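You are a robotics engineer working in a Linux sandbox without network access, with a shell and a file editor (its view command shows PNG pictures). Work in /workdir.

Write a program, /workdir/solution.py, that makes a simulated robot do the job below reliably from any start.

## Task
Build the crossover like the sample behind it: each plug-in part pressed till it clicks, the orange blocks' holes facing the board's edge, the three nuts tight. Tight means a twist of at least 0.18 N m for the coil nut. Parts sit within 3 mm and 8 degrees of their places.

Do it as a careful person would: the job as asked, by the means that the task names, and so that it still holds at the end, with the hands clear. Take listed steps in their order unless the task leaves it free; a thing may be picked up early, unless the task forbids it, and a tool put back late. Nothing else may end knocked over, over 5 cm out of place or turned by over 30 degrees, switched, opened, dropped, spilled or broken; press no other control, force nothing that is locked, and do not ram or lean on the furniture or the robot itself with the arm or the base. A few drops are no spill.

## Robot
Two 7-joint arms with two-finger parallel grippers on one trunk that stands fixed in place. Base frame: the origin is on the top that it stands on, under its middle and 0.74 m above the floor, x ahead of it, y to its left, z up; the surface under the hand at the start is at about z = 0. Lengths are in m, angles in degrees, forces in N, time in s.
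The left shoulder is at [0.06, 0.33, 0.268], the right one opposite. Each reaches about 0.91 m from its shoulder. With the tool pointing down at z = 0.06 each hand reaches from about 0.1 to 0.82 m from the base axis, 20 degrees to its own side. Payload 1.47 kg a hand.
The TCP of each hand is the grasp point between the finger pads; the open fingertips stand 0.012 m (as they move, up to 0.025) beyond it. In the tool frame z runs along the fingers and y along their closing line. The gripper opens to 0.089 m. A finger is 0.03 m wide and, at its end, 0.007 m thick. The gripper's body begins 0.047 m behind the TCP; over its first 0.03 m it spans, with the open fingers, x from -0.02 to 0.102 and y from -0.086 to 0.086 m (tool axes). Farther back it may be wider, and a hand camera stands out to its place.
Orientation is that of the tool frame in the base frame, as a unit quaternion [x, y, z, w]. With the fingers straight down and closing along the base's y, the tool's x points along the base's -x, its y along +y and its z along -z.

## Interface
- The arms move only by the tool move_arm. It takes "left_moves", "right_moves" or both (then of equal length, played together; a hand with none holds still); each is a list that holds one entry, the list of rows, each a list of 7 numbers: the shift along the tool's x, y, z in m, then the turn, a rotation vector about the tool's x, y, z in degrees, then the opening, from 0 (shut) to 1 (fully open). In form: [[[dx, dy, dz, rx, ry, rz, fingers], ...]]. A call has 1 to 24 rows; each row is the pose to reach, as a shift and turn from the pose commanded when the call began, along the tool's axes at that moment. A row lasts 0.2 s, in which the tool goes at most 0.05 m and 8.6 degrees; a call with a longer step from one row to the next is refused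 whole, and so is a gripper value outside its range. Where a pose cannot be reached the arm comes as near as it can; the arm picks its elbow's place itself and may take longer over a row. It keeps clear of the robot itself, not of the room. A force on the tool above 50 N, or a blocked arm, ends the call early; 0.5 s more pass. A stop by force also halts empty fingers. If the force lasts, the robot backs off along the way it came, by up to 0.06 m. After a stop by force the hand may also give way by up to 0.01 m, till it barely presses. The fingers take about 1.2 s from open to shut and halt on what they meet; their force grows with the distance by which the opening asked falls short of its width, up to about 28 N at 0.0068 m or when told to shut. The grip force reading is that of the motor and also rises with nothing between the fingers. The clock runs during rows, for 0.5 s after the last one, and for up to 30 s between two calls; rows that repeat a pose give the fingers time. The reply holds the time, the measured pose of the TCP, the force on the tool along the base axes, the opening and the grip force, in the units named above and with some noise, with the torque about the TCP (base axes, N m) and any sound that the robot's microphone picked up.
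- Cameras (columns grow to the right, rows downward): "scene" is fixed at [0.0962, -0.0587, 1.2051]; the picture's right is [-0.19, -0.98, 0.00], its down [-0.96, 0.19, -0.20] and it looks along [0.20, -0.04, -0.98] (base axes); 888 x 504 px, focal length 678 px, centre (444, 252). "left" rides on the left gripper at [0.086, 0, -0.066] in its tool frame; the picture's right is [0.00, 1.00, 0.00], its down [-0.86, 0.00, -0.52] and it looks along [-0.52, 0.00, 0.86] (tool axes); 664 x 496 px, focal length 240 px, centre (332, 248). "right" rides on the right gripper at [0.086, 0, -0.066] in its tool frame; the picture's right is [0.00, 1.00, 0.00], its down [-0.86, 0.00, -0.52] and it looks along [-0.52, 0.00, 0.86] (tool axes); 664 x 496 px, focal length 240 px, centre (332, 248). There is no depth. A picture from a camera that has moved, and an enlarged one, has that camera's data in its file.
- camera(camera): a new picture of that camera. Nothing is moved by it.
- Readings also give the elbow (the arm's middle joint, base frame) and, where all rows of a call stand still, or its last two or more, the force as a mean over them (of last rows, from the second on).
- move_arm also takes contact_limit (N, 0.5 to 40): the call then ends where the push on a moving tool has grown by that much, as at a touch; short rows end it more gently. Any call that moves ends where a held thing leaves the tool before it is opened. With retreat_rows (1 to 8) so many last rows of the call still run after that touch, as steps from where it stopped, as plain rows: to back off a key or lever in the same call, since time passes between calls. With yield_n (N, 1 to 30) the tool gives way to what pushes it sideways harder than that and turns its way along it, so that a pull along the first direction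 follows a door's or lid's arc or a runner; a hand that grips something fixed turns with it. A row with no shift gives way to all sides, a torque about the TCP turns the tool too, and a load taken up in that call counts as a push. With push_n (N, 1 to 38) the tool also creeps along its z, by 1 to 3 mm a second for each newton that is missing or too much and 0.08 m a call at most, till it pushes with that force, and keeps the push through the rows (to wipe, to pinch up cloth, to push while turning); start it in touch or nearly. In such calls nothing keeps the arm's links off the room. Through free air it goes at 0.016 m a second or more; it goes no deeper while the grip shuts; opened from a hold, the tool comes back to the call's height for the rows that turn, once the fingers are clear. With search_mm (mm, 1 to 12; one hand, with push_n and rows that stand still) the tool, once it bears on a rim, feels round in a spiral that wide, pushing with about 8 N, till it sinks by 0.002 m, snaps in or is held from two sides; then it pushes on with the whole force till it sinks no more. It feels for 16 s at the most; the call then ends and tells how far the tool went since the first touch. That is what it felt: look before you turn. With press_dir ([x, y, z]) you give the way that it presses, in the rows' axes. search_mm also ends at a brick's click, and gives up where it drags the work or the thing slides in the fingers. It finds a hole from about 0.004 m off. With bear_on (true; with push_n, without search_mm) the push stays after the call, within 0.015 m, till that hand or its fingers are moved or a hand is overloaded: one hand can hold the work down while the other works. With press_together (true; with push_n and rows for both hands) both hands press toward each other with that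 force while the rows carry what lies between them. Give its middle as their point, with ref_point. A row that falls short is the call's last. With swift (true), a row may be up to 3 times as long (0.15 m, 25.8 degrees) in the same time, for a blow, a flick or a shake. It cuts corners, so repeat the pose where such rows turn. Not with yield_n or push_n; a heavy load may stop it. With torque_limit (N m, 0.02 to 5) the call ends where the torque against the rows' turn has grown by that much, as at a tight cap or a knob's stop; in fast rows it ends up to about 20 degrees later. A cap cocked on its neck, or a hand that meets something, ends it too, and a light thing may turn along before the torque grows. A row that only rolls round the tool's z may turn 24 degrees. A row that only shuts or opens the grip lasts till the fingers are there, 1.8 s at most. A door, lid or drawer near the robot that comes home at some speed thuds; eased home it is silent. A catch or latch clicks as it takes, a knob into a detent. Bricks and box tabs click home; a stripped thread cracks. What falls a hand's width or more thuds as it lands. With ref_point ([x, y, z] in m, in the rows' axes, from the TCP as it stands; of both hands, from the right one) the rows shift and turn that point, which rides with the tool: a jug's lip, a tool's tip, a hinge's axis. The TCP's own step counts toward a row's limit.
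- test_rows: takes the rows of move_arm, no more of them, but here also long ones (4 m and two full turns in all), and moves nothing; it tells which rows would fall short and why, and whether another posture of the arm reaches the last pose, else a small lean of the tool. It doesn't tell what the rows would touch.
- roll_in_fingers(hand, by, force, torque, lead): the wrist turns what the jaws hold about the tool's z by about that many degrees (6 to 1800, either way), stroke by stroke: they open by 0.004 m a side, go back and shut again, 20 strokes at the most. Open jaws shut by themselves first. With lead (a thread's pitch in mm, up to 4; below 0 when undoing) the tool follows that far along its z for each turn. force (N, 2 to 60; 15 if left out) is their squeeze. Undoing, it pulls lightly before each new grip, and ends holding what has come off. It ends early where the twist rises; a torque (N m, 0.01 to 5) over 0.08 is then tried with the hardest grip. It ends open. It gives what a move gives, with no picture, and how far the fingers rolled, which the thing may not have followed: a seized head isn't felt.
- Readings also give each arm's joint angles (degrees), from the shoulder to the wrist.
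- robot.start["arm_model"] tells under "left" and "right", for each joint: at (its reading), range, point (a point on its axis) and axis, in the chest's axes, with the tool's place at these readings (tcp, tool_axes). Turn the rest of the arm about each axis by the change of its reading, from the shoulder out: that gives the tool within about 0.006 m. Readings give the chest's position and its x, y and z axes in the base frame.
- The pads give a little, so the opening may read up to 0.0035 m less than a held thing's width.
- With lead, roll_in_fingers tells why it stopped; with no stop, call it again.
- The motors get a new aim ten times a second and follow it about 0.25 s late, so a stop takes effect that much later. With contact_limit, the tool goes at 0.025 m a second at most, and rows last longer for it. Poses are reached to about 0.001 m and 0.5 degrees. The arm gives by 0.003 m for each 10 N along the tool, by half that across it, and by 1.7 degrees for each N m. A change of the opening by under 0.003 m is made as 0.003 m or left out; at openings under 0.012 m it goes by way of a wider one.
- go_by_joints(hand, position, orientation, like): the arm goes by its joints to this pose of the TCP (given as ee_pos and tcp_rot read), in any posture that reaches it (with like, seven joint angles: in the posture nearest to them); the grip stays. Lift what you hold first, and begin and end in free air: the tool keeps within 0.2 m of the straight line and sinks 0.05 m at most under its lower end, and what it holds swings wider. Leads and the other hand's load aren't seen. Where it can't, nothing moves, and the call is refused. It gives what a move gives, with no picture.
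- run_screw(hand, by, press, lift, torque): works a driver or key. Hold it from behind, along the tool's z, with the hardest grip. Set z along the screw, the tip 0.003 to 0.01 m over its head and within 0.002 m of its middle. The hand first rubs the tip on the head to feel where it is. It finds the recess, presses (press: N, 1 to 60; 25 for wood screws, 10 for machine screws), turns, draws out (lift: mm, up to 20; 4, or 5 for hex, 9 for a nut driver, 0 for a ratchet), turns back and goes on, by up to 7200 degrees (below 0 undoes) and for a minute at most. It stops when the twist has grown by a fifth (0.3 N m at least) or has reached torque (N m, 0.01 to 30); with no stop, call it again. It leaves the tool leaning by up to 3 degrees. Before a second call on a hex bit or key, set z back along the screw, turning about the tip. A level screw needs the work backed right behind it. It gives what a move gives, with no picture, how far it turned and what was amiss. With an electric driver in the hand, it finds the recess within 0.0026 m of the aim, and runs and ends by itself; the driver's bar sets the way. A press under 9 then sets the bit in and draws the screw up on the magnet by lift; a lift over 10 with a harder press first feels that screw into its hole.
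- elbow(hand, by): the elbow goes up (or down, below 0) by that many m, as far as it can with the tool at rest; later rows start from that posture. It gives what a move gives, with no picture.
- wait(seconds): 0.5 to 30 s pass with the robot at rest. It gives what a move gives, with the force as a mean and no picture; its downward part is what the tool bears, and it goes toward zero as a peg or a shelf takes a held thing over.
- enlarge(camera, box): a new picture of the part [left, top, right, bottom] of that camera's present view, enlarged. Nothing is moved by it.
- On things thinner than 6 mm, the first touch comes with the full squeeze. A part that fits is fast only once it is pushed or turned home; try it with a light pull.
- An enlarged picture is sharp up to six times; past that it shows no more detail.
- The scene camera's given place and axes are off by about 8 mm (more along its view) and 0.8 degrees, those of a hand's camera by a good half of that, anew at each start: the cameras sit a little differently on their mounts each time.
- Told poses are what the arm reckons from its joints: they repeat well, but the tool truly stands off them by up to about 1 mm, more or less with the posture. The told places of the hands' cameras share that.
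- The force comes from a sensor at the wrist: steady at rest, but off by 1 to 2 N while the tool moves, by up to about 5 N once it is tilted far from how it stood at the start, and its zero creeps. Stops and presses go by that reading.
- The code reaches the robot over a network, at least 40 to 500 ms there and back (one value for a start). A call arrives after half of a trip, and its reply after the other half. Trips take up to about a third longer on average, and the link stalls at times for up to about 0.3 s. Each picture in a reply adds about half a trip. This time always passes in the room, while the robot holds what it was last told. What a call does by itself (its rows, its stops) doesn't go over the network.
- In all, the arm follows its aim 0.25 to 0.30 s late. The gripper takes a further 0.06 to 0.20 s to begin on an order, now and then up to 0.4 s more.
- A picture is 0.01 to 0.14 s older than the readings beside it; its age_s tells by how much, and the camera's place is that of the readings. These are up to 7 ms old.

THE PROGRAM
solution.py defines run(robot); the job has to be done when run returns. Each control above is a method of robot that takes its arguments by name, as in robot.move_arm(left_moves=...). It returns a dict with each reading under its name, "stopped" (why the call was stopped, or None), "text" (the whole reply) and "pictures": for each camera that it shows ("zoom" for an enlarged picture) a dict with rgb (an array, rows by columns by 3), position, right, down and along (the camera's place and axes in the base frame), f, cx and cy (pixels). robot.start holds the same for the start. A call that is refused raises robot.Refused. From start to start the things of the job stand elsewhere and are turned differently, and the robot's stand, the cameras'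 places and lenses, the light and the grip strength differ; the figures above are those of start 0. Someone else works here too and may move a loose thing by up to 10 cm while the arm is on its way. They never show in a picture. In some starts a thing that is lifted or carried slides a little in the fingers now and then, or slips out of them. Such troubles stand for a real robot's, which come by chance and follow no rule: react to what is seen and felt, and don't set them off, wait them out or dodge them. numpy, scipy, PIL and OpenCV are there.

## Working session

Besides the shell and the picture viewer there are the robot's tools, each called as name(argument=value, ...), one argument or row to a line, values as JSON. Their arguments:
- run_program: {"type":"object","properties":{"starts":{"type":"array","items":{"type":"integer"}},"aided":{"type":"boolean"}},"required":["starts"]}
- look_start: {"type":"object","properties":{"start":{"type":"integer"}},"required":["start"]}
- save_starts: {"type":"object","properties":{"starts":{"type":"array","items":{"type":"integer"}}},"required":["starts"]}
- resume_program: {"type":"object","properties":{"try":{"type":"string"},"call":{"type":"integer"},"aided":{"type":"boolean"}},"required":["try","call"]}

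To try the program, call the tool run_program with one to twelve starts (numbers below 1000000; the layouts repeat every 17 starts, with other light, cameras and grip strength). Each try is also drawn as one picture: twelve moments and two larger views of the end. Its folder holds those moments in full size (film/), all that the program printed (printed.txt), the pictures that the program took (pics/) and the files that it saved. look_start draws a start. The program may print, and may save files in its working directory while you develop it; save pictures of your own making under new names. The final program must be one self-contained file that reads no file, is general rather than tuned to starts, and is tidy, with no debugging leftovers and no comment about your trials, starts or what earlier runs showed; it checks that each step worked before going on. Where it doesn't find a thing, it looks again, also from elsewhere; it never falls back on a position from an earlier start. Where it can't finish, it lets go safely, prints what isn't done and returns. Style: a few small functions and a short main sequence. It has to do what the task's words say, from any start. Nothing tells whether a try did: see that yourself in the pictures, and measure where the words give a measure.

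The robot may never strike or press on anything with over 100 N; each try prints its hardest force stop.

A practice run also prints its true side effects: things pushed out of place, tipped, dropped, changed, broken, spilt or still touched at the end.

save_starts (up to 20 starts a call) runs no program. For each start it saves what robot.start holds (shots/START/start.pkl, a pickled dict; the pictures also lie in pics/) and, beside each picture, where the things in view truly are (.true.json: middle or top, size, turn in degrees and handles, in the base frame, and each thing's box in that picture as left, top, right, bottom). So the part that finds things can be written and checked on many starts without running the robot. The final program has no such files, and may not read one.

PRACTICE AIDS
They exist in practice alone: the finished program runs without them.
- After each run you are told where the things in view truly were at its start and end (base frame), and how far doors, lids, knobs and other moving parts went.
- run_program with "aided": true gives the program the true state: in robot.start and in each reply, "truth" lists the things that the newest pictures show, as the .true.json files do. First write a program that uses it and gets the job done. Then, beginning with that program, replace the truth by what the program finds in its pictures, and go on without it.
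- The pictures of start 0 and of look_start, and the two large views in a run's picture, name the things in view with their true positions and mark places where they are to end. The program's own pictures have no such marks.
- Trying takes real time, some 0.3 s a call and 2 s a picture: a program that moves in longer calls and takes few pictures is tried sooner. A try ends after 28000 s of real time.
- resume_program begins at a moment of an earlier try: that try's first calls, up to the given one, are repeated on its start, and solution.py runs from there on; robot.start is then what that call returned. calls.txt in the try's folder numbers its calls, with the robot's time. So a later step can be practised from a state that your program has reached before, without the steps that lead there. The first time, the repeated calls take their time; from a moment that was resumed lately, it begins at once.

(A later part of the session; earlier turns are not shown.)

```bash
cd /workdir && cat src/a_geometry.py src/b_parts.py src/c_arm.py
```

```text
"""Assembles the loudspeaker crossover like the sample that stands behind it.

Lengths are in millimetres and angles in degrees; a pose is a 4x4 matrix in the base frame.
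"""
from dataclasses import dataclass
from itertools import chain, islice, pairwise, product

import cv2
import numpy as np
from numpy.linalg import inv, norm
from scipy.optimize import least_squares
from scipy.spatial.transform import Rotation


class Trouble(Exception):
    """A step did not work out: look again and try anew."""


# ---------------------------------------------------------------- geometry

def shift(x=0.0, y=0.0, z=0.0):
    pose = np.eye(4)
    pose[:3, 3] = x, y, z
    return pose


def turn(axis, degrees):
    """The turn about a coordinate axis; an array of angles gives a stack of poses."""
    i, j = {"x": (1, 2), "y": (2, 0), "z": (0, 1)}[axis]
    angle = np.radians(degrees)
    pose = np.zeros(np.shape(angle) + (4, 4)) + np.eye(4)
    pose[..., i, i] = pose[..., j, j] = np.cos(angle)
    pose[..., j, i], pose[..., i, j] = np.sin(angle), -np.sin(angle)
    return pose


def pose_of(position, rotation):
    pose = shift(*position)
    pose[:3, :3] = rotation.as_matrix()
    return pose


def nudge(six):
    """The pose for a shift and a rotation vector."""
    return pose_of(six[:3], Rotation.from_rotvec(six[3:], degrees=True))


def six_of(pose):
    return np.r_[pose[:3, 3], Rotation.from_matrix(pose[:3, :3]).as_rotvec(degrees=True)]


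def carry(pose, points):
    return np.asarray(points, float) @ pose[..., :3, :3].swapaxes(-1, -2) + pose[..., None, :3, 3]


def bearing(y, x):
    return np.degrees(np.arctan2(y, x))


def apart(a, b):
    """The level distance between two poses."""
    return norm(a[:2, 3] - b[:2, 3])


def pointing(yaw, tilt):
    """Fingers down, then the hand leaned towards `yaw`; a positive tilt raises the camera's side."""
    return turn("z", yaw) @ turn("y", 180 + tilt)


def prism(pose, length, width, top, rounding=0.0):
    """An obstacle that stands on the table: an upright box with rounded corners."""
    return [*pose[:2, 3], *pose[:2, 0], length / 2 - rounding, width / 2 - rounding, rounding, top]


def gap_to_prisms(points, prisms):
    x, y, cos, sin, half_x, half_y, rounding, top = np.transpose(prisms)
    dx, dy = points[..., :1] - x, points[..., 1:2] - y
    along = np.maximum(abs(dx * cos + dy * sin) - half_x, 0)
    across = np.maximum(abs(dy * cos - dx * sin) - half_y, 0)
    level = np.maximum(np.sqrt(along ** 2 + across ** 2) - rounding, 0)
    return np.sqrt((level ** 2 + np.maximum(points[..., 2:3] - top, 0) ** 2).min(-1))


def gap_between(balls, others):
    """The narrowest gap between two sets of balls (x, y, z, radius)."""
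    offset = balls[..., :, None, :] - others[..., None, :, :] * [1, 1, 1, -1]
    return (norm(offset[..., :3], axis=-1) - offset[..., 3]).min((-1, -2))


def carry_balls(pose, balls):
    centres = carry(pose, balls[:, :3])
    return np.concatenate([centres, np.zeros(centres.shape[:-1] + (1,)) + balls[:, 3:]], -1)


# ---------------------------------------------------------------- the parts and their seats

HALF_TURN = turn("z", [0, 180])
ANY_TURN = turn("z", np.arange(0, 360, 30))


@dataclass(eq=False)
class Kind:
    """A kind of part. Its frame: x along its length, y through its thickness, z from foot to top."""
    name: str
    colour: str
    size: tuple
    alike: np.ndarray  # the turns that leave it as it was
    marks: tuple = ()  # print, screws or holes: (middle, size, share of ink)
    rims: tuple = ()  # a round part's circles: (radius, height above its middle)
    looks: np.ndarray = None  # the turns that leave it looking as it did, if there are more of them

    def __post_init__(self):
        self.size = np.array(self.size, float)
        self.looks = self.alike if self.looks is None else self.looks
        if self.rims:
            circle = turn("z", np.arange(0, 360, 7.5))[:, :3, 0]
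            self.corners = np.vstack([radius * circle + [0, 0, z] for radius, z in self.rims])
        else:
            bevelled = self.size / 2 - 0.6 * (1 - np.eye(3))
            self.corners = np.vstack([bevelled * signs for signs in product((-1, 1), repeat=3)])

    def extent(self, direction):
        """How far the part reaches from its middle along a direction in its own frame."""
        return (self.corners @ direction).max()

    def resting(self, x, y, turned):
        """Its pose on the table."""
        return shift(x, y, self.extent(-turned[2, :3])) @ turned

    def nearest(self, pose, old):
        """Of the poses that look like this one, that which is turned least from an old one."""
        return max(pose @ self.looks, key=lambda other: np.vdot(other[:3, :3], old[:3, :3]))

    def same_way(self, a, b):
        return np.vdot(self.nearest(a, b)[:3, :3], b[:3, :3]) > 2.8

    def flips_needed(self, pose):
        """How many quarter turns it takes to stand the part on its foot."""
        return round(1 - (pose @ self.alike)[:, 2, 2].max())

    def obstacle(self, pose):
        """The prism that holds the part."""
        level = pose[:2, np.argmin(abs(pose[2, :3]))]
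        frame = shift(*pose[:3, 3]) @ turn("z", bearing(level[1], level[0]))
        reach = abs(carry(inv(frame) @ pose, self.corners)).max(0)
        rounding = reach[:2].min() if self.rims and abs(pose[2, 2]) > 0.9 else 0
        return prism(frame, 2 * reach[0], 2 * reach[1], pose[2, 3] + reach[2], rounding)


def printed(name, colour, size, text_height, text_size):
    marks = [((0, y, text_height), text_size, 0.25) for y in (-size[1] / 2, size[1] / 2)]
    return Kind(name, colour, size, HALF_TURN, marks)


def coil(name, width, height):
    return Kind(name, "coil", (width, width, height), np.r_[ANY_TURN, ANY_TURN @ turn("x", 180)],
                rims=[(width / 2, -height / 2), (width / 2, height / 2)])


BLOCK = Kind("terminal block", "orange", (24, 16, 22), turn("z", [0]),
             [((x, 2.5, 11), (3.5, 3, 0), 0.8) for x in (-6, 6)] + [((x, -8, 2.7), (4, 0, 5), 0.8) for x in (-6, 6)])
LINK = Kind("level link", "purple", (21, 13, 21), HALF_TURN,
            looks=np.vstack([HALF_TURN @ turn("y", angle) for angle in (0, 90, 180, 270)]))
RESISTOR = printed("power resistor", "white", (48, 12, 19), 3.3, (34, 0, 3.5))
YELLOW_FILM = printed("yellow film capacitor", "yellow", (38, 18, 31), 9.7, (27, 0, 3.5))
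RED_FILM = printed("red film capacitor", "red", (27, 14, 25), 6.6, (20, 0, 4.5))
CAN = Kind("round capacitor", "blue", (25, 25, 42), ANY_TURN, [((0, 0, 21), (11, 11, 0), 0.8)],
           [(11.7, -21), (12.5, -20), (12.5, 20), (11.7, 21)])
COILS = [coil("large coil", 58, 32), coil("medium coil", 48, 27), coil("small coil", 38, 22)]
NUT = Kind("coil nut", "yellow", (26, 26, 17), ANY_TURN, rims=[(8, -8.5), (12.9, -3.2), (12.9, 7.2)])
KINDS = [BLOCK, LINK, RESISTOR, YELLOW_FILM, RED_FILM, CAN, *COILS, NUT]

# The board's frame: x from IN towards +3 dB, y towards the coils, z = 0 on its top face.
BOARD_SIZE, BOARD_TOP = (299.2, 189.5), 9.6
RIM_HEIGHT, RIM_WALL, SOCKET_PLAY = 6, 2.6, 0.6
LINK_SLOTS = [(42, -68), (80, -68), (118, -68)]
SOCKETS = ([(BLOCK, x, -70, 0) for x in (-122, -70, -18)] + [(LINK, x, y, 90) for x, y in LINK_SLOTS]
           + [(RESISTOR, 112, 10, 0), (RESISTOR, 112, -28, 0), (RED_FILM, 45, -12, 0), (YELLOW_FILM, -12, -12, 0),
              (CAN, -122, -12, 0), (CAN, -70, -12, 0)])
STUDS = list(zip(COILS, (-102, -8, 78), (55, 55, 55)))
STUD_OVER_COIL, THREAD_PITCH, NUT_TURNS = 10.3, 1.0, 6
SAMPLE_ROW_HEIGHT = 55  # of the blocks on the sloping sample
SAMPLE_STEPS = [(-22, 75), (12, 122), (55, 172)]  # its height, from so far behind that row on


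@dataclass(eq=False)
class Seat:
    """A place on the board and the part that belongs there."""
    kind: Kind
    pose: np.ndarray  # of the seated part, in the board's frame
    entry: float  # how far above that the part meets the rim or the stud
    needs: "Seat" = None
    filled: bool = False
    done: bool = False
    tries: int = 0


@dataclass(eq=False)
class Part:
    """A loose part, as it was seen from `distance` away."""
    kind: Kind
    pose: np.ndarray
    distance: float = 0
    tries: int = 0


def make_seats(link_slot):
    seats = [Seat(kind, shift(x, y, kind.size[2] / 2) @ turn("z", yaw), RIM_HEIGHT)
             for kind, x, y, yaw in SOCKETS if kind is not LINK or (x, y) == link_slot]
    coils = [Seat(kind, shift(x, y, kind.size[2] / 2), kind.size[2] + STUD_OVER_COIL) for kind, x, y in STUDS]
    nuts = [Seat(NUT, seat.pose @ shift(z=(seat.kind.size[2] + NUT.size[2]) / 2), STUD_OVER_COIL, seat) for seat in coils]
    return seats + coils + nuts


# ---------------------------------------------------------------- the arms

LINKS = [(0, 0, 0), (0, 0, 293), (52.5, 0, 0), (-77.5, 0, 342.5), (0, 0, 0), (-76, 0, 97), (0, 0, 150)]
LINK_BALLS = {
    1: [(0, 65, 0, 58), (0, 60, 70, 54), (0, 20, 135, 56), (0, 0, 195, 54)],
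    2: [(0, 0, -50, 54), (35, 35, 0, 60)],
    3: [(0, -60, 0, 60), (-40, -65, 50, 56), (-77, -45, 95, 58), (-77, 0, 140, 52)],
    4: [(0, 0, -150, 50), (0, -45, -85, 36), (0, -62, -40, 40), (0, -45, 0, 48)],
    5: [(0, 0, 0, 46), (-50, 0, 0, 52), (-76, 0, 35, 48), (-76, 0, 80, 46)],
}
SHOULDER_BALLS, WRIST_BALLS = 4, 7
BODY_BALLS = ([(x, y, -66, 21) for x in (-6, 17) for y in (-34, 0, 34)]
              + [(0, -17, -100, 40), (0, 17, -100, 40), (0, 0, -135, 44), (58, 0, -100, 20), (92, 0, -83, 25)]
              + [(-42, y, z, 18) for y in (-15, 15) for z in (-97, -112)])
FIXED_BALLS = ([(60, y, z, 42 + z / 20) for y in (-330, 330) for z in range(40, 300, 47)]
               + [(0, 0, 30, 50), (0, 0, 90, 45)])
FIXTURES = ([prism(shift(60, y), 140, 140, 320, 70) for y in (-330, 330)]
            + [prism(shift(), 110, 110, 100, 55), prism(shift(-15), 180, 64, 190), prism(shift(), 50, 50, 2000, 25)])
FINGER_HALF_WIDTH = 16
FULL_OPENING = 89
PARKED = np.array([0, -14, 0, 74, 0, 120, 0.0])
JOINT_EFFORT = np.array([1, 1, 1, 1, 0.6, 0.6, 0.3])


def fingertips(opening):
    """How far the fingertips stand beyond the TCP."""
    return np.sqrt(55 ** 2 - (opening / 2 - 9) ** 2) - 29.7


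def hand_balls(opening):
    finger = ([(x, 3.5, back, 3.5) for x in np.linspace(-13, 13, 5) for back in (3, 9)]
              + [(x, 6.5, back, 7) for x in (-10, 0, 10) for back in (17, 26, 35)]
              + [(0, 8, 46, 11), (0, 20, 60, 13), (0, 30, 74, 13)])
    return np.array([(x, side * (opening / 2 + out), fingertips(opening) - back, radius)
                     for side in (-1, 1) for x, out, back, radius in finger] + BODY_BALLS)


def twist(joints):
    """How far the upper arm and the forearm are rolled."""
    return 0.5 * abs(joints[..., 2]) + 0.4 * abs(joints[..., 4])


class Arm:
    """One arm: its kinematics, its shape, and moves that are checked against the bench."""

    def __init__(self, cell, name):
        self.cell, self.name = cell, name
        model = cell.robot.start["arm_model"][name]
        self.shoulder = 1000 * (np.array(model["point"][0]) + cell.robot.start["chest position"])
        self.signs = np.where(np.arange(7) % 2, 1, np.sign(model["axis"][0][2]))
        self.limits = np.transpose(model["range"])
        self.mount, self.white = np.eye(4), None  # the camera's corrections
        self.trim = np.eye(4)  # makes the tool's pose agree with the latest picture

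    def read(self, key):
        return np.array(self.cell.reading[f"{self.name}_{key}"])

    @property
    def tool(self):
        return pose_of(1000 * self.read("ee_pos"), Rotation.from_quat(self.read("tcp_rot"))) @ self.trim

    @property
    def joints(self):
        return self.read("joint angles") * self.signs

    @property
    def opening(self):
        return 1000 * float(self.read("grip_width"))

    def frames(self, joints):
        """The seven joint frames and the tool's."""
        frame, frames = shift(*self.shoulder), []
        for j, link in enumerate(LINKS):
            frames.append(frame @ turn("zy"[j % 2], joints[..., j]))
            frame = frames[-1] @ shift(*link)
        return frames + [frame @ turn("z", 180)]

    def postures(self, tool):
        """Joint angles that reach a pose, solved in closed form for many angles of the last joint."""
        q7 = np.repeat(np.arange(-162, 163, 3.0), 2)
        wrist = tool @ turn("z", 180 - q7) @ shift(*-np.add(LINKS[5], LINKS[6]))
        reach = np.einsum("nij,ni->nj", wrist[:, :3, :3], wrist[:, :3, 3] - self.shoulder)
        upper, fore = np.add(LINKS[1], LINKS[2]), np.array(LINKS[3])
        with np.errstate(invalid="ignore"):
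            bend = np.arccos(((reach ** 2).sum(1) - upper @ upper - fore @ fore) / (2 * norm(upper) * norm(fore)))
            q4 = np.degrees(bend) + bearing(upper[0], upper[2]) - bearing(fore[0], fore[2])
            span = turn("y", -q4)[:, :3, :3] @ upper + fore
            q5 = np.degrees(np.arcsin(-reach[:, 1] / span[:, 0]))
        q5[1::2] = 180 - q5[1::2]
        q6 = bearing(span[:, 0] * np.cos(np.radians(q5)), span[:, 2]) - bearing(reach[:, 0], reach[:, 2])
        ball = wrist @ turn("y", -q6) @ turn("z", -q5) @ turn("y", -q4)
        q2 = bearing(np.hypot(ball[:, 0, 2], ball[:, 1, 2]), ball[:, 2, 2])
        joints = np.c_[bearing(ball[:, 1, 2], ball[:, 0, 2]), q2, bearing(ball[:, 2, 1], -ball[:, 2, 0]),
                       q4, q5, q6, q7]
        joints = np.r_[joints, joints * [1, -1, 1, 1, 1, 1, 1] + [180, 0, 180, 0, 0, 0, 0]]
        joints = (joints + 180) % 360 - 180
        return joints[self.allowed(joints)]

    def slack(self, joints):
        return np.minimum(joints - self.limits[0], self.limits[1] - joints).min(-1)

    def allowed(self, joints):
        """Off the joints' ends, with the elbow bent, and the wrist not high over the shoulder."""
        shoulder, elbow = joints[..., 1], joints[..., 3]
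        return (self.slack(joints) > 10) & (abs(joints[..., 0]) < 140) & (elbow > 38) & (elbow < 166) & (shoulder > np.where(elbow > 135, -60, -35))

    def strain(self, joints):
        """How awkward a posture is: twisted, near a joint's end or far from the present one."""
        return (twist(joints) + 3 * np.maximum(30 - self.slack(joints), 0)
                + 5 * np.maximum(joints[:, 3] - 150, 0) + 80 * (joints[:, 5] < 0)
                + 0.3 * abs(joints - self.joints) @ JOINT_EFFORT)

    def balls(self, joints, opening):
        """The links and the hand with its load as two sets of balls."""
        frames = self.frames(joints)
        mirror = np.array([1, self.signs[0], 1, 1])
        links = [carry_balls(frames[j], balls * mirror) for j, balls in LINK_BALLS.items()]
        hand = hand_balls(opening)
        if (pick := self.cell.holding) and pick.arm is self:
            hand = np.r_[[[*inv(pick.hold)[:3, 3], norm(pick.kind.size) / 2.3]], hand]
        return np.concatenate(links, -2), carry_balls(frames[7], hand)

    def room(self, joints, opening, other_joints):
        """The narrowest gap between the arm and anything else, for each posture."""
        links, hand = self.balls(joints, opening)
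        other_links, other_hand = self.other.balls(other_joints, self.other.opening)
        moving = np.concatenate([links[:, SHOULDER_BALLS:], hand], 1)
        bulk = moving[:, moving[0, :, 3] > 10]
        return np.min([self.cell.gap(moving), gap_between(bulk, np.r_[other_links, other_hand]) - 30,
                       gap_between(hand[:, hand[0, :, 3] > 5], links[:, :-WRIST_BALLS]) - 25], 0)

    @property
    def other(self):
        return next(arm for arm in self.cell.arms if arm is not self)

    def posture_for(self, tool, opening, margin, rise=0, any_wrist=False):
        """(strain, joints) of the easiest free posture `rise` above a pose from which it sinks onto that pose."""
        if self.cell.gap(carry_balls(tool, hand_balls(opening))) < margin:
            return None
        low, high = self.postures(tool), self.postures(shift(z=rise) @ tool)
        high = high[(high[:, 5] > 8) | any_wrist]
        if not len(low) or not len(high):
            return None
        high = high[np.argsort(self.strain(high))[::2][:24]]
        change = abs(high[:, None] - low).max(-1)
        room = np.minimum(self.room(high, opening, PARKED), self.room(low[change.argmin(1)], opening, PARKED))
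        strain = self.strain(high) + 8 * np.maximum(margin + 6 - room, 0)
        strain[(room < margin) | (change.min(1) > 8 + rise / 3)] = np.inf
        return (strain.min(), high[strain.argmin()]) if np.isfinite(strain.min()) else None

    def way_is_free(self, start, goal):
        """Whether the straight way in joint space keeps a margin, which may shrink towards its ends."""
        way = np.linspace(start, goal, int(abs(goal - start) @ JOINT_EFFORT / 6) + 3)
        hand = self.balls(way, self.opening)[1]
        room = np.minimum(self.room(way, self.opening, self.other.joints), (hand[..., 2] - hand[..., 3]).min(1) - 40)
        gone = np.r_[0, np.cumsum(norm(np.diff(self.frames(way)[7][:, :3, 3], axis=0), axis=1))]
        near_end = [min(room[i], 0) + 0.5 * max(room[i], 0) + 0.1 * abs(gone - gone[i]) for i in (0, -1)]
        return (room >= np.minimum(np.min(near_end, 0), 18) - 0.1).all()

    def route(self, goal, direct):
        """Postures that lead to the goal, found by growing a tree from either end."""
        if direct and self.way_is_free(self.joints, goal):
            return [goal]
        trees, random = ([[self.joints]], [[goal]]), self.cell.random
        for spread in np.linspace(4, 70, 250):
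            share = 0.5 + random.uniform(-0.5, 0.5) * min(spread / 15, 1)
            detour = spread * random.normal([0, -0.4, 0, -0.3, 0, 0, 0], [0.6, 0.5, 0.3, 0.5, 0.3, 0.3, 0.6])
            detour[5] += detour[3] - detour[1]
            via = self.joints + share * (goal - self.joints) + detour
            if not self.allowed(via) or self.room(via[None], self.opening, self.other.joints) < 20:
                continue
            ways = [min(tree, key=lambda way: abs(way[-1] - via) @ JOINT_EFFORT) for tree in trees]
            free = [self.way_is_free(way[-1], via) for way in ways]
            if all(free):
                return ways[0][1:] + [via] + ways[1][::-1]
            if any(free):
                trees[free.index(True)].append(ways[free.index(True)] + [via])
        raise Trouble("found no free way for the arm")

    def swing(self, start, goal):
        """A straight move in joint space; in short pieces where the tool strays, leans far or is refused."""
        frames = self.frames(np.linspace(start, goal, 15))
        path, leans = frames[7][:, :3, 3], frames[7][:, 2, 2].max() > -0.55
        strays = norm(path - np.linspace(path[0], path[-1], 15), axis=1).max() > 150
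        sags = path[:, 2].min() < min(path[0, 2], path[-1, 2]) - 35
        step, self.trim = abs(goal - start).max(), np.eye(4)
        if step < 28 or not (leans or strays or sags or min(goal[5], start[5]) < 0):
            try:
                reply = self.cell.call("go_by_joints", hand=self.name, position=(path[-1] / 1000).tolist(),
                                       orientation=Rotation.from_matrix(frames[7][-1, :3, :3]).as_quat().tolist(),
                                       like=(goal * self.signs).tolist())
            except self.cell.robot.Refused:
                if step < 14:
                    raise
            else:
                if reply["stopped"] or norm((self.frames(self.joints)[3] - frames[3][-1])[:3, 3]) > 120:
                    raise Trouble("the arm did not get to where it was sent")
                return
        self.swing(start, (start + goal) / 2)
        self.swing((start + goal) / 2, goal)

    def travel(self, goal):
        for attempt in range(4):
            try:
                for start, end in pairwise([self.joints, *self.route(goal, direct=not attempt)]):
                    self.swing(start, end)
                return
            except self.cell.robot.Refused:
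                continue
        raise Trouble("the arm refused every way")

    def park(self):
        if abs(self.joints - PARKED)[:6].max() > 12:
            self.travel(PARKED)

    def go(self, joints):
        self.other.park()
        self.cell.active = self
        self.travel(joints)

    def slide(self, target, opening, step=30, **options):
        """A short straight move; an opening of 0 holds on with the full grip."""
        move = six_of(inv(self.tool) @ target)
        count = int(max(norm(move[:3]) / step, norm(move[3:]) / 6)) + 1
        return self.rows([move * (k + 1) / count for k in range(count)], opening, **options)

    def rows(self, moves, opening, **options):
        rows = [[*(move[:3] / 1000), *move[3:], min(opening / FULL_OPENING, 1)] for move in moves]
        return self.cell.call("move_arm", **{f"{self.name}_moves": [np.array(rows).tolist()]}, **options)

    def grip(self, opening):
        return self.rows([np.zeros(6)] * 2, opening)
```

```bash
cd /workdir && cat src/d_vision.py
```

```text
# ---------------------------------------------------------------- vision

CAMERA_MOUNT = shift(86, 0, -66) @ turn("y", -31.2) @ turn("z", 90)
HUES = {"red": (-2, 10), "orange": (20, 12), "yellow": (47, 14), "green": (150, 35), "blue": (226, 16),
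        "purple": (268, 24), "white": (45, 0), "coil": (45, 0)}
PLAN_CORNER, PLAN_STEP, PLAN_SHAPE = np.array([-200, -1000]), 1.5, (1340, 740)
COMPASS_TURNS = turn("z", np.arange(0, 360, 15))
COMPASS = COMPASS_TURNS[:, :2, 0]
RESTS = [np.eye(4), turn("x", 90), turn("y", 90)]
ON_TABLE, ANY_WAY = np.eye(6)[[0, 1, 5]], np.eye(6)


def disc(diameter):
    return cv2.getStructuringElement(cv2.MORPH_ELLIPSE, (int(diameter) | 1,) * 2)


def opened(mask, diameter):
    return cv2.morphologyEx(mask.astype(np.uint8), cv2.MORPH_OPEN, disc(diameter))


def large_patches(mask, side):
    _, labels, stats, _ = cv2.connectedComponentsWithStats(mask)
    return (stats[:, cv2.CC_STAT_AREA] > side ** 2)[labels] & (labels > 0)


def sample_at(image, pixels):
    pixels = np.float32(pixels)
    return cv2.remap(np.float32(image), pixels[..., 0], pixels[..., 1], cv2.INTER_LINEAR, borderValue=(np.nan,) * 3)


def chroma(rgb):
    """Hue and saturation as one complex number."""
    return (rgb @ np.exp(2j * np.pi / 3 * np.arange(3)).astype(np.complex64)) / (rgb.max(-1) + 0.08)


class View:
    """A picture from a hand's camera, with the table's grey as its white."""

    def __init__(self, arm, picture):
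        self.arm, self.raw, self.focal = arm, picture["rgb"], picture["f"]
        self.centre = np.array([picture["cx"], picture["cy"]]) - 0.5
        axes = np.transpose([picture["right"], picture["down"], picture["along"]])
        self.told = pose_of(1000 * np.array(picture["position"]), Rotation.from_matrix(axes))
        self.balls = np.vstack([part for each in arm.cell.arms for part in each.balls(each.joints, each.opening)]
                               + [FIXED_BALLS])

    @property
    def pose(self):
        return self.told @ self.arm.mount

    @property
    def eye(self):
        return self.pose[:3, 3]

    @property
    def rgb(self):
        return cv2.GaussianBlur(np.float32(self.raw / self.arm.white), (0, 0), 0.7)

    def pixels(self, points):
        seen = carry(inv(self.pose), points)
        return seen[..., :2] / np.maximum(seen[..., 2:], 1) * self.focal + self.centre

    def dropped(self, points, z=0.0):
        """Where the lines of sight through these points meet a level."""
        return self.eye[:2] + (points - self.eye)[..., :2] * (self.eye[2] - z) / (self.eye[2] - points[..., 2:])

    def unhidden(self):
        """The pixels that the robot itself does not cover."""
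        mask = np.ones(self.raw.shape[:2], np.uint8)
        mask[int(self.centre[1] + 0.74 * self.focal):] = 0
        for ball in self.balls:
            ray = ball[:3] - self.eye
            if ray @ self.pose[:3, 2] > 1.3 * ball[3] + 20 and (ball[3] < 15 or norm(ray) > 130):
                across = np.linalg.svd(ray[None])[2][1:]
                ring = self.pixels(ball[:3] + (1.1 * ball[3] + 1) * COMPASS @ across)
                cv2.fillConvexPoly(mask, np.int32(ring), 0)
        return mask

    def likeness(self, colour):
        """From 0 on the table and the board to 1 on things of this colour."""
        if colour == "green":
            green = self.rgb @ np.float32([-1, 1, 0])
            return green / np.maximum(cv2.blur(cv2.dilate(green, disc(25)), (25, 25)), 0.35 * np.percentile(green, 97))
        tint = (chroma(self.rgb) * np.exp(-1j * np.radians(HUES[colour][0]))).real
        if HUES[colour][1]:
            return np.clip(tint / 0.35, 0, 1)
        return np.clip(cv2.GaussianBlur(tint, (0, 0), 1.2) / 0.11, -1, 1.3)


class Plan:
    """A view laid flat on the table's plane."""

    def __init__(self, view):
        self.view = view
        grid = shift(*PLAN_CORNER) @ np.diag([PLAN_STEP, PLAN_STEP, 1, 1])
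        lens = np.array([[view.focal, 0, view.centre[0]], [0, view.focal, view.centre[1]], [0, 0, 1]])
        warp = lens @ (inv(view.pose) @ grid)[:3, [0, 1, 3]]
        self.rgb, unhidden = [cv2.warpPerspective(image, warp, PLAN_SHAPE[::-1], flags=cv2.INTER_LINEAR | cv2.WARP_INVERSE_MAP)
                              for image in (view.rgb, np.float32(view.unhidden()))]
        y, x = np.ogrid[:PLAN_SHAPE[0], :PLAN_SHAPE[1]]
        spot = self.cells(view.eye[:2])
        near = np.hypot(x - spot[0], y - spot[1]) * PLAN_STEP < 1.9 * view.eye[2]
        self.seen = (unhidden > 0.99) & near & (warp[2, 0] * x + warp[2, 1] * y + warp[2, 2] > 0)
        self.chroma = chroma(self.rgb)
        self.grey = self.seen & (abs(self.chroma) < 0.16)
        warmth = (self.chroma * np.exp(-1j * np.radians(HUES["white"][0]))).real
        usual = cv2.medianBlur(np.uint8(128 + 500 * np.where(self.grey, warmth, 0)), 75) / 500 - 0.256
        self.pale = self.seen & (cv2.blur(warmth, (3, 3)) - usual > 0.045) & (abs(self.chroma) < 0.3)
        self.table = self.grey & ~self.pale & (self.rgb[..., 1] > 0.55)

    @staticmethod
    def cells(points):
        return (points - PLAN_CORNER) / PLAN_STEP

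    def hide(self, corners):
        """Leaves out what a thing with these corners covers."""
        outline = cv2.convexHull(np.int32(np.rint(self.cells(self.view.dropped(corners)))))
        self.seen &= cv2.fillConvexPoly(np.zeros(PLAN_SHAPE, np.uint8), outline, 1) == 0
        self.pale &= self.seen

    def mask(self, colour):
        if colour == "white":
            return self.pale
        if colour == "coil":
            return self.pale | self.mask("orange") | self.mask("yellow")
        hue, spread = HUES[colour]
        off = np.angle(self.chroma * np.exp(-1j * np.radians(hue)), deg=True)
        return self.seen & (abs(off) < spread) & (abs(self.chroma) > (0.15 if colour == "green" else 0.27))

    def blobs(self, colour, smallest, largest, thinnest=4.5):
        """The convex outlines of this colour's patches between two widths."""
        contours, _ = cv2.findContours(opened(self.mask(colour), thinnest / PLAN_STEP), cv2.RETR_LIST, cv2.CHAIN_APPROX_SIMPLE)
        hulls = [cv2.convexHull(contour)[:, 0] * PLAN_STEP + PLAN_CORNER for contour in contours
                 if cv2.contourArea(contour, oriented=True) < -0.3 * (smallest / PLAN_STEP) ** 2]
        return [hull for hull in hulls if smallest < np.ptp(hull, axis=0).max() < largest]

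    def share(self, mask, points):
        return np.nan_to_num(sample_at(mask[..., None].view(np.uint8), self.cells(points)[None])).mean()

    def parts(self):
        """The loose parts that show whole, with the table around them."""
        found = []
        for colour in {kind.colour for kind in KINDS}:
            for hull in self.blobs(colour, 12, 130):
                middle, reach = hull.mean(0), (hull @ COMPASS.T).argmax(0)
                ring = hull[reach] + 6 * COMPASS
                if self.share(self.grey, ring) < 0.45 or self.share(self.seen, ring) < 0.8:
                    continue
                if colour == "coil" and self.share(self.pale, (hull[reach] + middle) / 2) < 0.4:
                    continue
                misfit, kind, pose = min(((misfit, kind, pose) for kind in KINDS if kind.colour == colour
                                          for misfit, pose in self.guesses(kind, hull)), key=lambda guess: guess[0])
                distance = norm(self.view.eye - pose[:3, 3])
                if misfit < 1 + distance / 300:
                    found.append((misfit + 0.6 * (colour == "white"), Part(kind, pose, distance)))
        parts = []
        for _, part in sorted(found, key=lambda entry: entry[0]):
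            if all(apart(part.pose, other.pose) > 0.4 * (part.kind.size[1] + other.kind.size[1]) for other in parts):
                parts.append(part)
        return parts

    def guesses(self, kind, hull):
        """(misfit, pose) of the best match of a kind's outline with a patch, for each way that it may rest."""
        ray = np.r_[hull.mean(0), 0] - self.view.eye
        for rest in RESTS[:2 if kind.rims else 3]:
            pose = kind.resting(0, 0, rest)
            spot = self.view.eye + ray * (1 - pose[2, 3] / self.view.eye[2])
            poses = shift(*spot[:2]) @ turn("z", np.arange(0, 180, 6)) @ pose
            miss = (hull @ COMPASS.T).max(0) - (self.view.dropped(carry(poses, kind.corners)) @ COMPASS.T).max(1)
            offset = miss @ COMPASS * 2 / len(COMPASS)
            miss -= offset @ COMPASS.T + np.clip(miss.mean(1, keepdims=True), -1.5, 0.5)
            misfit = np.sqrt((miss ** 2).mean(1))
            best = misfit.argmin()
            yield misfit[best], shift(*offset[best] * (1 - pose[2, 3] / self.view.eye[2])) @ poses[best]

    def link_slot(self):
        """The slot that the sample's link is in, judged from the row of blocks beside it, and that row's frame."""
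        blocks, links = [[self.view.dropped(np.r_[cv2.minAreaRect(np.float32(hull))[0], 0], SAMPLE_ROW_HEIGHT)
                          for hull in self.blobs(colour, 12, 80)] for colour in ("orange", "purple")]
        for first, last, link in product(blocks, blocks, links):
            length = norm(last - first)
            if 88 < length < 122 and min(norm(block - (first + last) / 2) for block in blocks) < 7:
                row = shift(*first) @ turn("z", bearing(*(last - first)[::-1]))
                along, across, _ = carry(inv(row), [[*link, 0]])[0] * 104 / length
                for slot in LINK_SLOTS:
                    if abs(along - 122 - slot[0]) < 14 and abs(across) < 15:
                        return slot, row @ shift(122)
        return None


def balance_white(view):
    """Takes the table's grey in a picture of the bench's middle as that camera's white."""
    view.arm.white = np.median(view.raw.reshape(-1, 3), 0).mean() * np.ones(3)
    left, top = Plan.cells(np.array([100, -350])).astype(int)
    right, bottom = Plan.cells(np.array([500, 350])).astype(int)
    for _ in range(3):
        plan = Plan(view)
        view.arm.white *= np.median(plan.rgb[top:bottom, left:right][plan.grey[top:bottom, left:right]], 0)


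def part_outline(kind):
    """A function that gives a part's silhouette, as short strokes, from where the eye is in the part's frame."""
    def strokes(eye):
        sight = kind.corners - eye
        across = np.linalg.svd(eye[None])[2][1:]
        across[1] *= np.sign(np.cross(*across) @ -eye)
        flat = np.float32(sight @ across.T / (sight @ -eye)[:, None] * (eye @ eye))
        order = cv2.convexHull(flat, returnPoints=False)[:, 0]
        order = np.r_[order, order[0]]
        run = np.r_[0, np.cumsum(norm(np.diff(flat[order], axis=0), axis=1))]
        stops = np.linspace(0, run[-1] - 0.1, 90)[:, None] + [0, 0.1]
        return np.stack([np.interp(stops, run, axis) for axis in kind.corners[order].T], -1)
    return strokes


def board_outline(eye):
    """The board's edge, sockets and printed rings as strokes that all have green on the same side."""
    def loop(place, half, is_round, green_inside, low, high, raised_inside):
        if is_round:
            outward = COMPASS
            points = outward * half[0]
        else:
            steps = np.linspace(-0.7, 0.7, 6 if half[0] < 50 else 40)
            outward = np.repeat(COMPASS[::6], len(steps), 0)
            points = (outward + np.tile(steps, 4)[:, None] * outward[:, ::-1]) * half
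        points, outward = points @ place[:2, :2].T + place[:2, 3], outward @ place[:2, :2].T
        wall_shows = (((eye[:2] - points) * outward).sum(1) > 0) == raised_inside
        start = np.c_[points, np.where(wall_shows, low, high)]
        return np.stack([start, start + np.c_[outward[:, ::-1] * [0.1, -0.1], 0 * wall_shows] * (1 if green_inside else -1)], 1)

    loops = [loop(np.eye(4), np.divide(BOARD_SIZE, 2), False, True, -1.6, 0, True)]
    for kind, x, y, yaw in SOCKETS:
        place, half = shift(x, y) @ turn("z", yaw), kind.size[:2] / 2 + SOCKET_PLAY
        loops += [loop(place, half, kind.rims, True, 0, RIM_HEIGHT, False),
                  loop(place, half + RIM_WALL, kind.rims, False, 0, RIM_HEIGHT, True)]
    for kind, x, y in STUDS:
        loops += [loop(shift(x, y), kind.size / 2 + out, True, out < 2, 0, 0, True) for out in (0.6, 2.8)]
    return np.vstack(loops)


def fit_edges(view, likeness, outline, pose, freedoms, reaches):
    """Moves a pose till its outline lies on the picture's edges; gives it and the share of the outline that does."""
    for reach in reaches:
        strokes = outline((inv(pose) @ view.pose)[:3, 3])
        start, end = view.pixels(carry(pose, strokes)).swapaxes(0, 1)
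        normal = (end - start)[:, ::-1] * [1, -1] / (norm(end - start, axis=1, keepdims=True) + 1e-9)
        scale = view.focal / norm(pose[:3, 3] - view.eye)
        blur = max(1, 0.4 * scale)
        steps = np.arange(-1, 1.001, blur / 3 / (reach * scale + 2 * blur)) * (reach * scale + 2 * blur)
        profile = sample_at(likeness, start[:, None] + normal[:, None] * steps[:, None])
        shown = np.isfinite(profile).all(1)
        fall = np.nan_to_num(profile[:, :-6] - profile[:, 6:])
        peak = fall.argmax(1)
        weight = np.maximum(fall - 0.6 * fall.max(1, keepdims=True), 0) * (abs(np.arange(fall.shape[1]) - peak[:, None]) < 6)
        target = start + normal * (weight @ steps[3:-3] / (weight.sum(1) + 1e-9))[:, None]
        use = shown & (fall.max(1) > 0.2)
        if use.sum() < 20:
            return pose, 0.0

        def moved(amounts):
            centre = shift(*pose[:3, 3])
            return centre @ nudge(amounts @ freedoms) @ inv(centre) @ pose

        def misses(amounts):
            off = view.pixels(carry(moved(amounts), strokes[use, 0])) - target[use]
            return np.r_[(off * normal[use]).sum(1) / scale, 0.02 * amounts]

        fit = least_squares(misses, np.zeros(len(freedoms)), loss="cauchy", f_scale=max(reach / 4, 0.3), max_nfev=12)
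        pose = moved(fit.x)
    return pose, np.exp(-(fit.fun[:use.sum()] / max(0.6, 1 / scale)) ** 2).sum() / shown.sum()


def marks_agree(view, kind, pose):
    """Above zero where the marks that should show on a part so placed do show, below zero where they don't."""
    rgb, likeness, score = view.rgb, view.likeness(kind.colour), 0.0
    spread = np.random.default_rng(0).uniform(-0.5, 0.5, (1, 400, 3))
    for middle, size, share in kind.marks:
        flat = np.equal(size, 0)
        sight = (inv(pose) @ view.pose)[:3, 3] - middle
        if sight @ (flat * np.sign(middle)) > 0.22 * norm(sight):
            mark = view.pixels(carry(pose, middle + spread * size))
            face = view.pixels(carry(pose, np.where(flat, middle, 0.7 * spread * kind.size)))
            ink = sample_at(rgb, mark).max(-1) < 0.72 * np.percentile(sample_at(rgb, face).max(-1), 70)
            if kind.colour != "white":
                ink |= sample_at(likeness, mark) < 0.55
            score += np.clip(2.5 * ink.mean() / share - 1, -1, 1)
    return score


def fit_part(view, kind, pose, reaches=(5, 2.5, 1.2), freedoms=ON_TABLE):
    return fit_edges(view, view.likeness(kind.colour), part_outline(kind), pose, freedoms, reaches)


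def likely_poses(plan, zoom, part):
    """(evidence, pose) for each way that a part may lie, from its outline and its marks."""
    kind, spot, poses = part.kind, plan.view.dropped(part.pose[:3, 3]), []
    patch = min(plan.blobs(kind.colour, 12, 130), key=lambda hull: norm(hull.mean(0) - spot), default=None)
    if patch is None or norm(patch.mean(0) - spot) > 25:
        return []
    for (_, guess), yaw, over in product(plan.guesses(kind, patch), (0, 90, 180, 270), (0, 180)):
        turned = turn("z", yaw) @ shift(*-guess[:3, 3]) @ guess @ turn("y" if abs(guess[2, 0]) > 0.5 else "x", over)
        if not any(kind.same_way(turned, pose) for pose in poses):
            poses.append(kind.resting(*guess[:2, 3], turned))
    fits = [fit_part(zoom, kind, pose) for pose in poses]
    return [(10 * score + marks_agree(zoom, kind, pose), pose) for pose, score in fits if score > 0.55]


def find_board(plan):
    """The board's pose from a picture that shows most of it, or None."""
    view, fits = plan.view, []
    for hull in plan.blobs("green", 150, 420):
        middle, sides, angle = cv2.minAreaRect(np.float32(view.dropped(np.c_[hull, 0 * hull[:, 0]], BOARD_TOP)))
        if abs(np.sort(sides)[::-1] - BOARD_SIZE).max() < 25:
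            for yaw in angle + 90 * (sides[1] > sides[0]) + np.array([0, 180]):
                guess = shift(*middle, BOARD_TOP) @ turn("z", yaw)
                fits.append(fit_edges(view, view.likeness("green"), board_outline, guess, ANY_WAY, (10, 5, 2.5, 1.5)))
    fits.sort(key=lambda fit: -fit[1])
    return fits[0][0] if fits and fits[0][1] > max(0.3, 1.4 * fits[1][1]) else None


def levelled(pose, z):
    return shift(*pose[:2, 3], z) @ turn("z", bearing(pose[1, 0], pose[0, 0]))


def calibrate(arm, sightings):
    """Corrects the camera's mount so that its (view, board pose) sightings agree; gives that pose, or None."""
    points = np.array([(x, y, 0) for x in (-110, 0, 110) for y in (-70, 70)])
    seen = [view.pixels(carry(pose, points)) for view, pose in sightings]
    start = levelled(sightings[-1][1], BOARD_TOP)

    def misses(guess):
        arm.mount, board = nudge(guess[:6]), start @ nudge(guess[6:] @ ON_TABLE)
        off = [view.pixels(carry(board, points)) - pixels for (view, _), pixels in zip(sightings, seen)]
        return np.r_[np.ravel(off), guess[:6] * [0.3, 0.3, 0.3, 3, 3, 3]]

    best = least_squares(misses, np.zeros(9), loss="soft_l1").x
    if abs(misses(best)[:-6]).max() > 3:
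        arm.mount = np.eye(4)
        return None
    return start @ nudge(best[6:] @ ON_TABLE)
```

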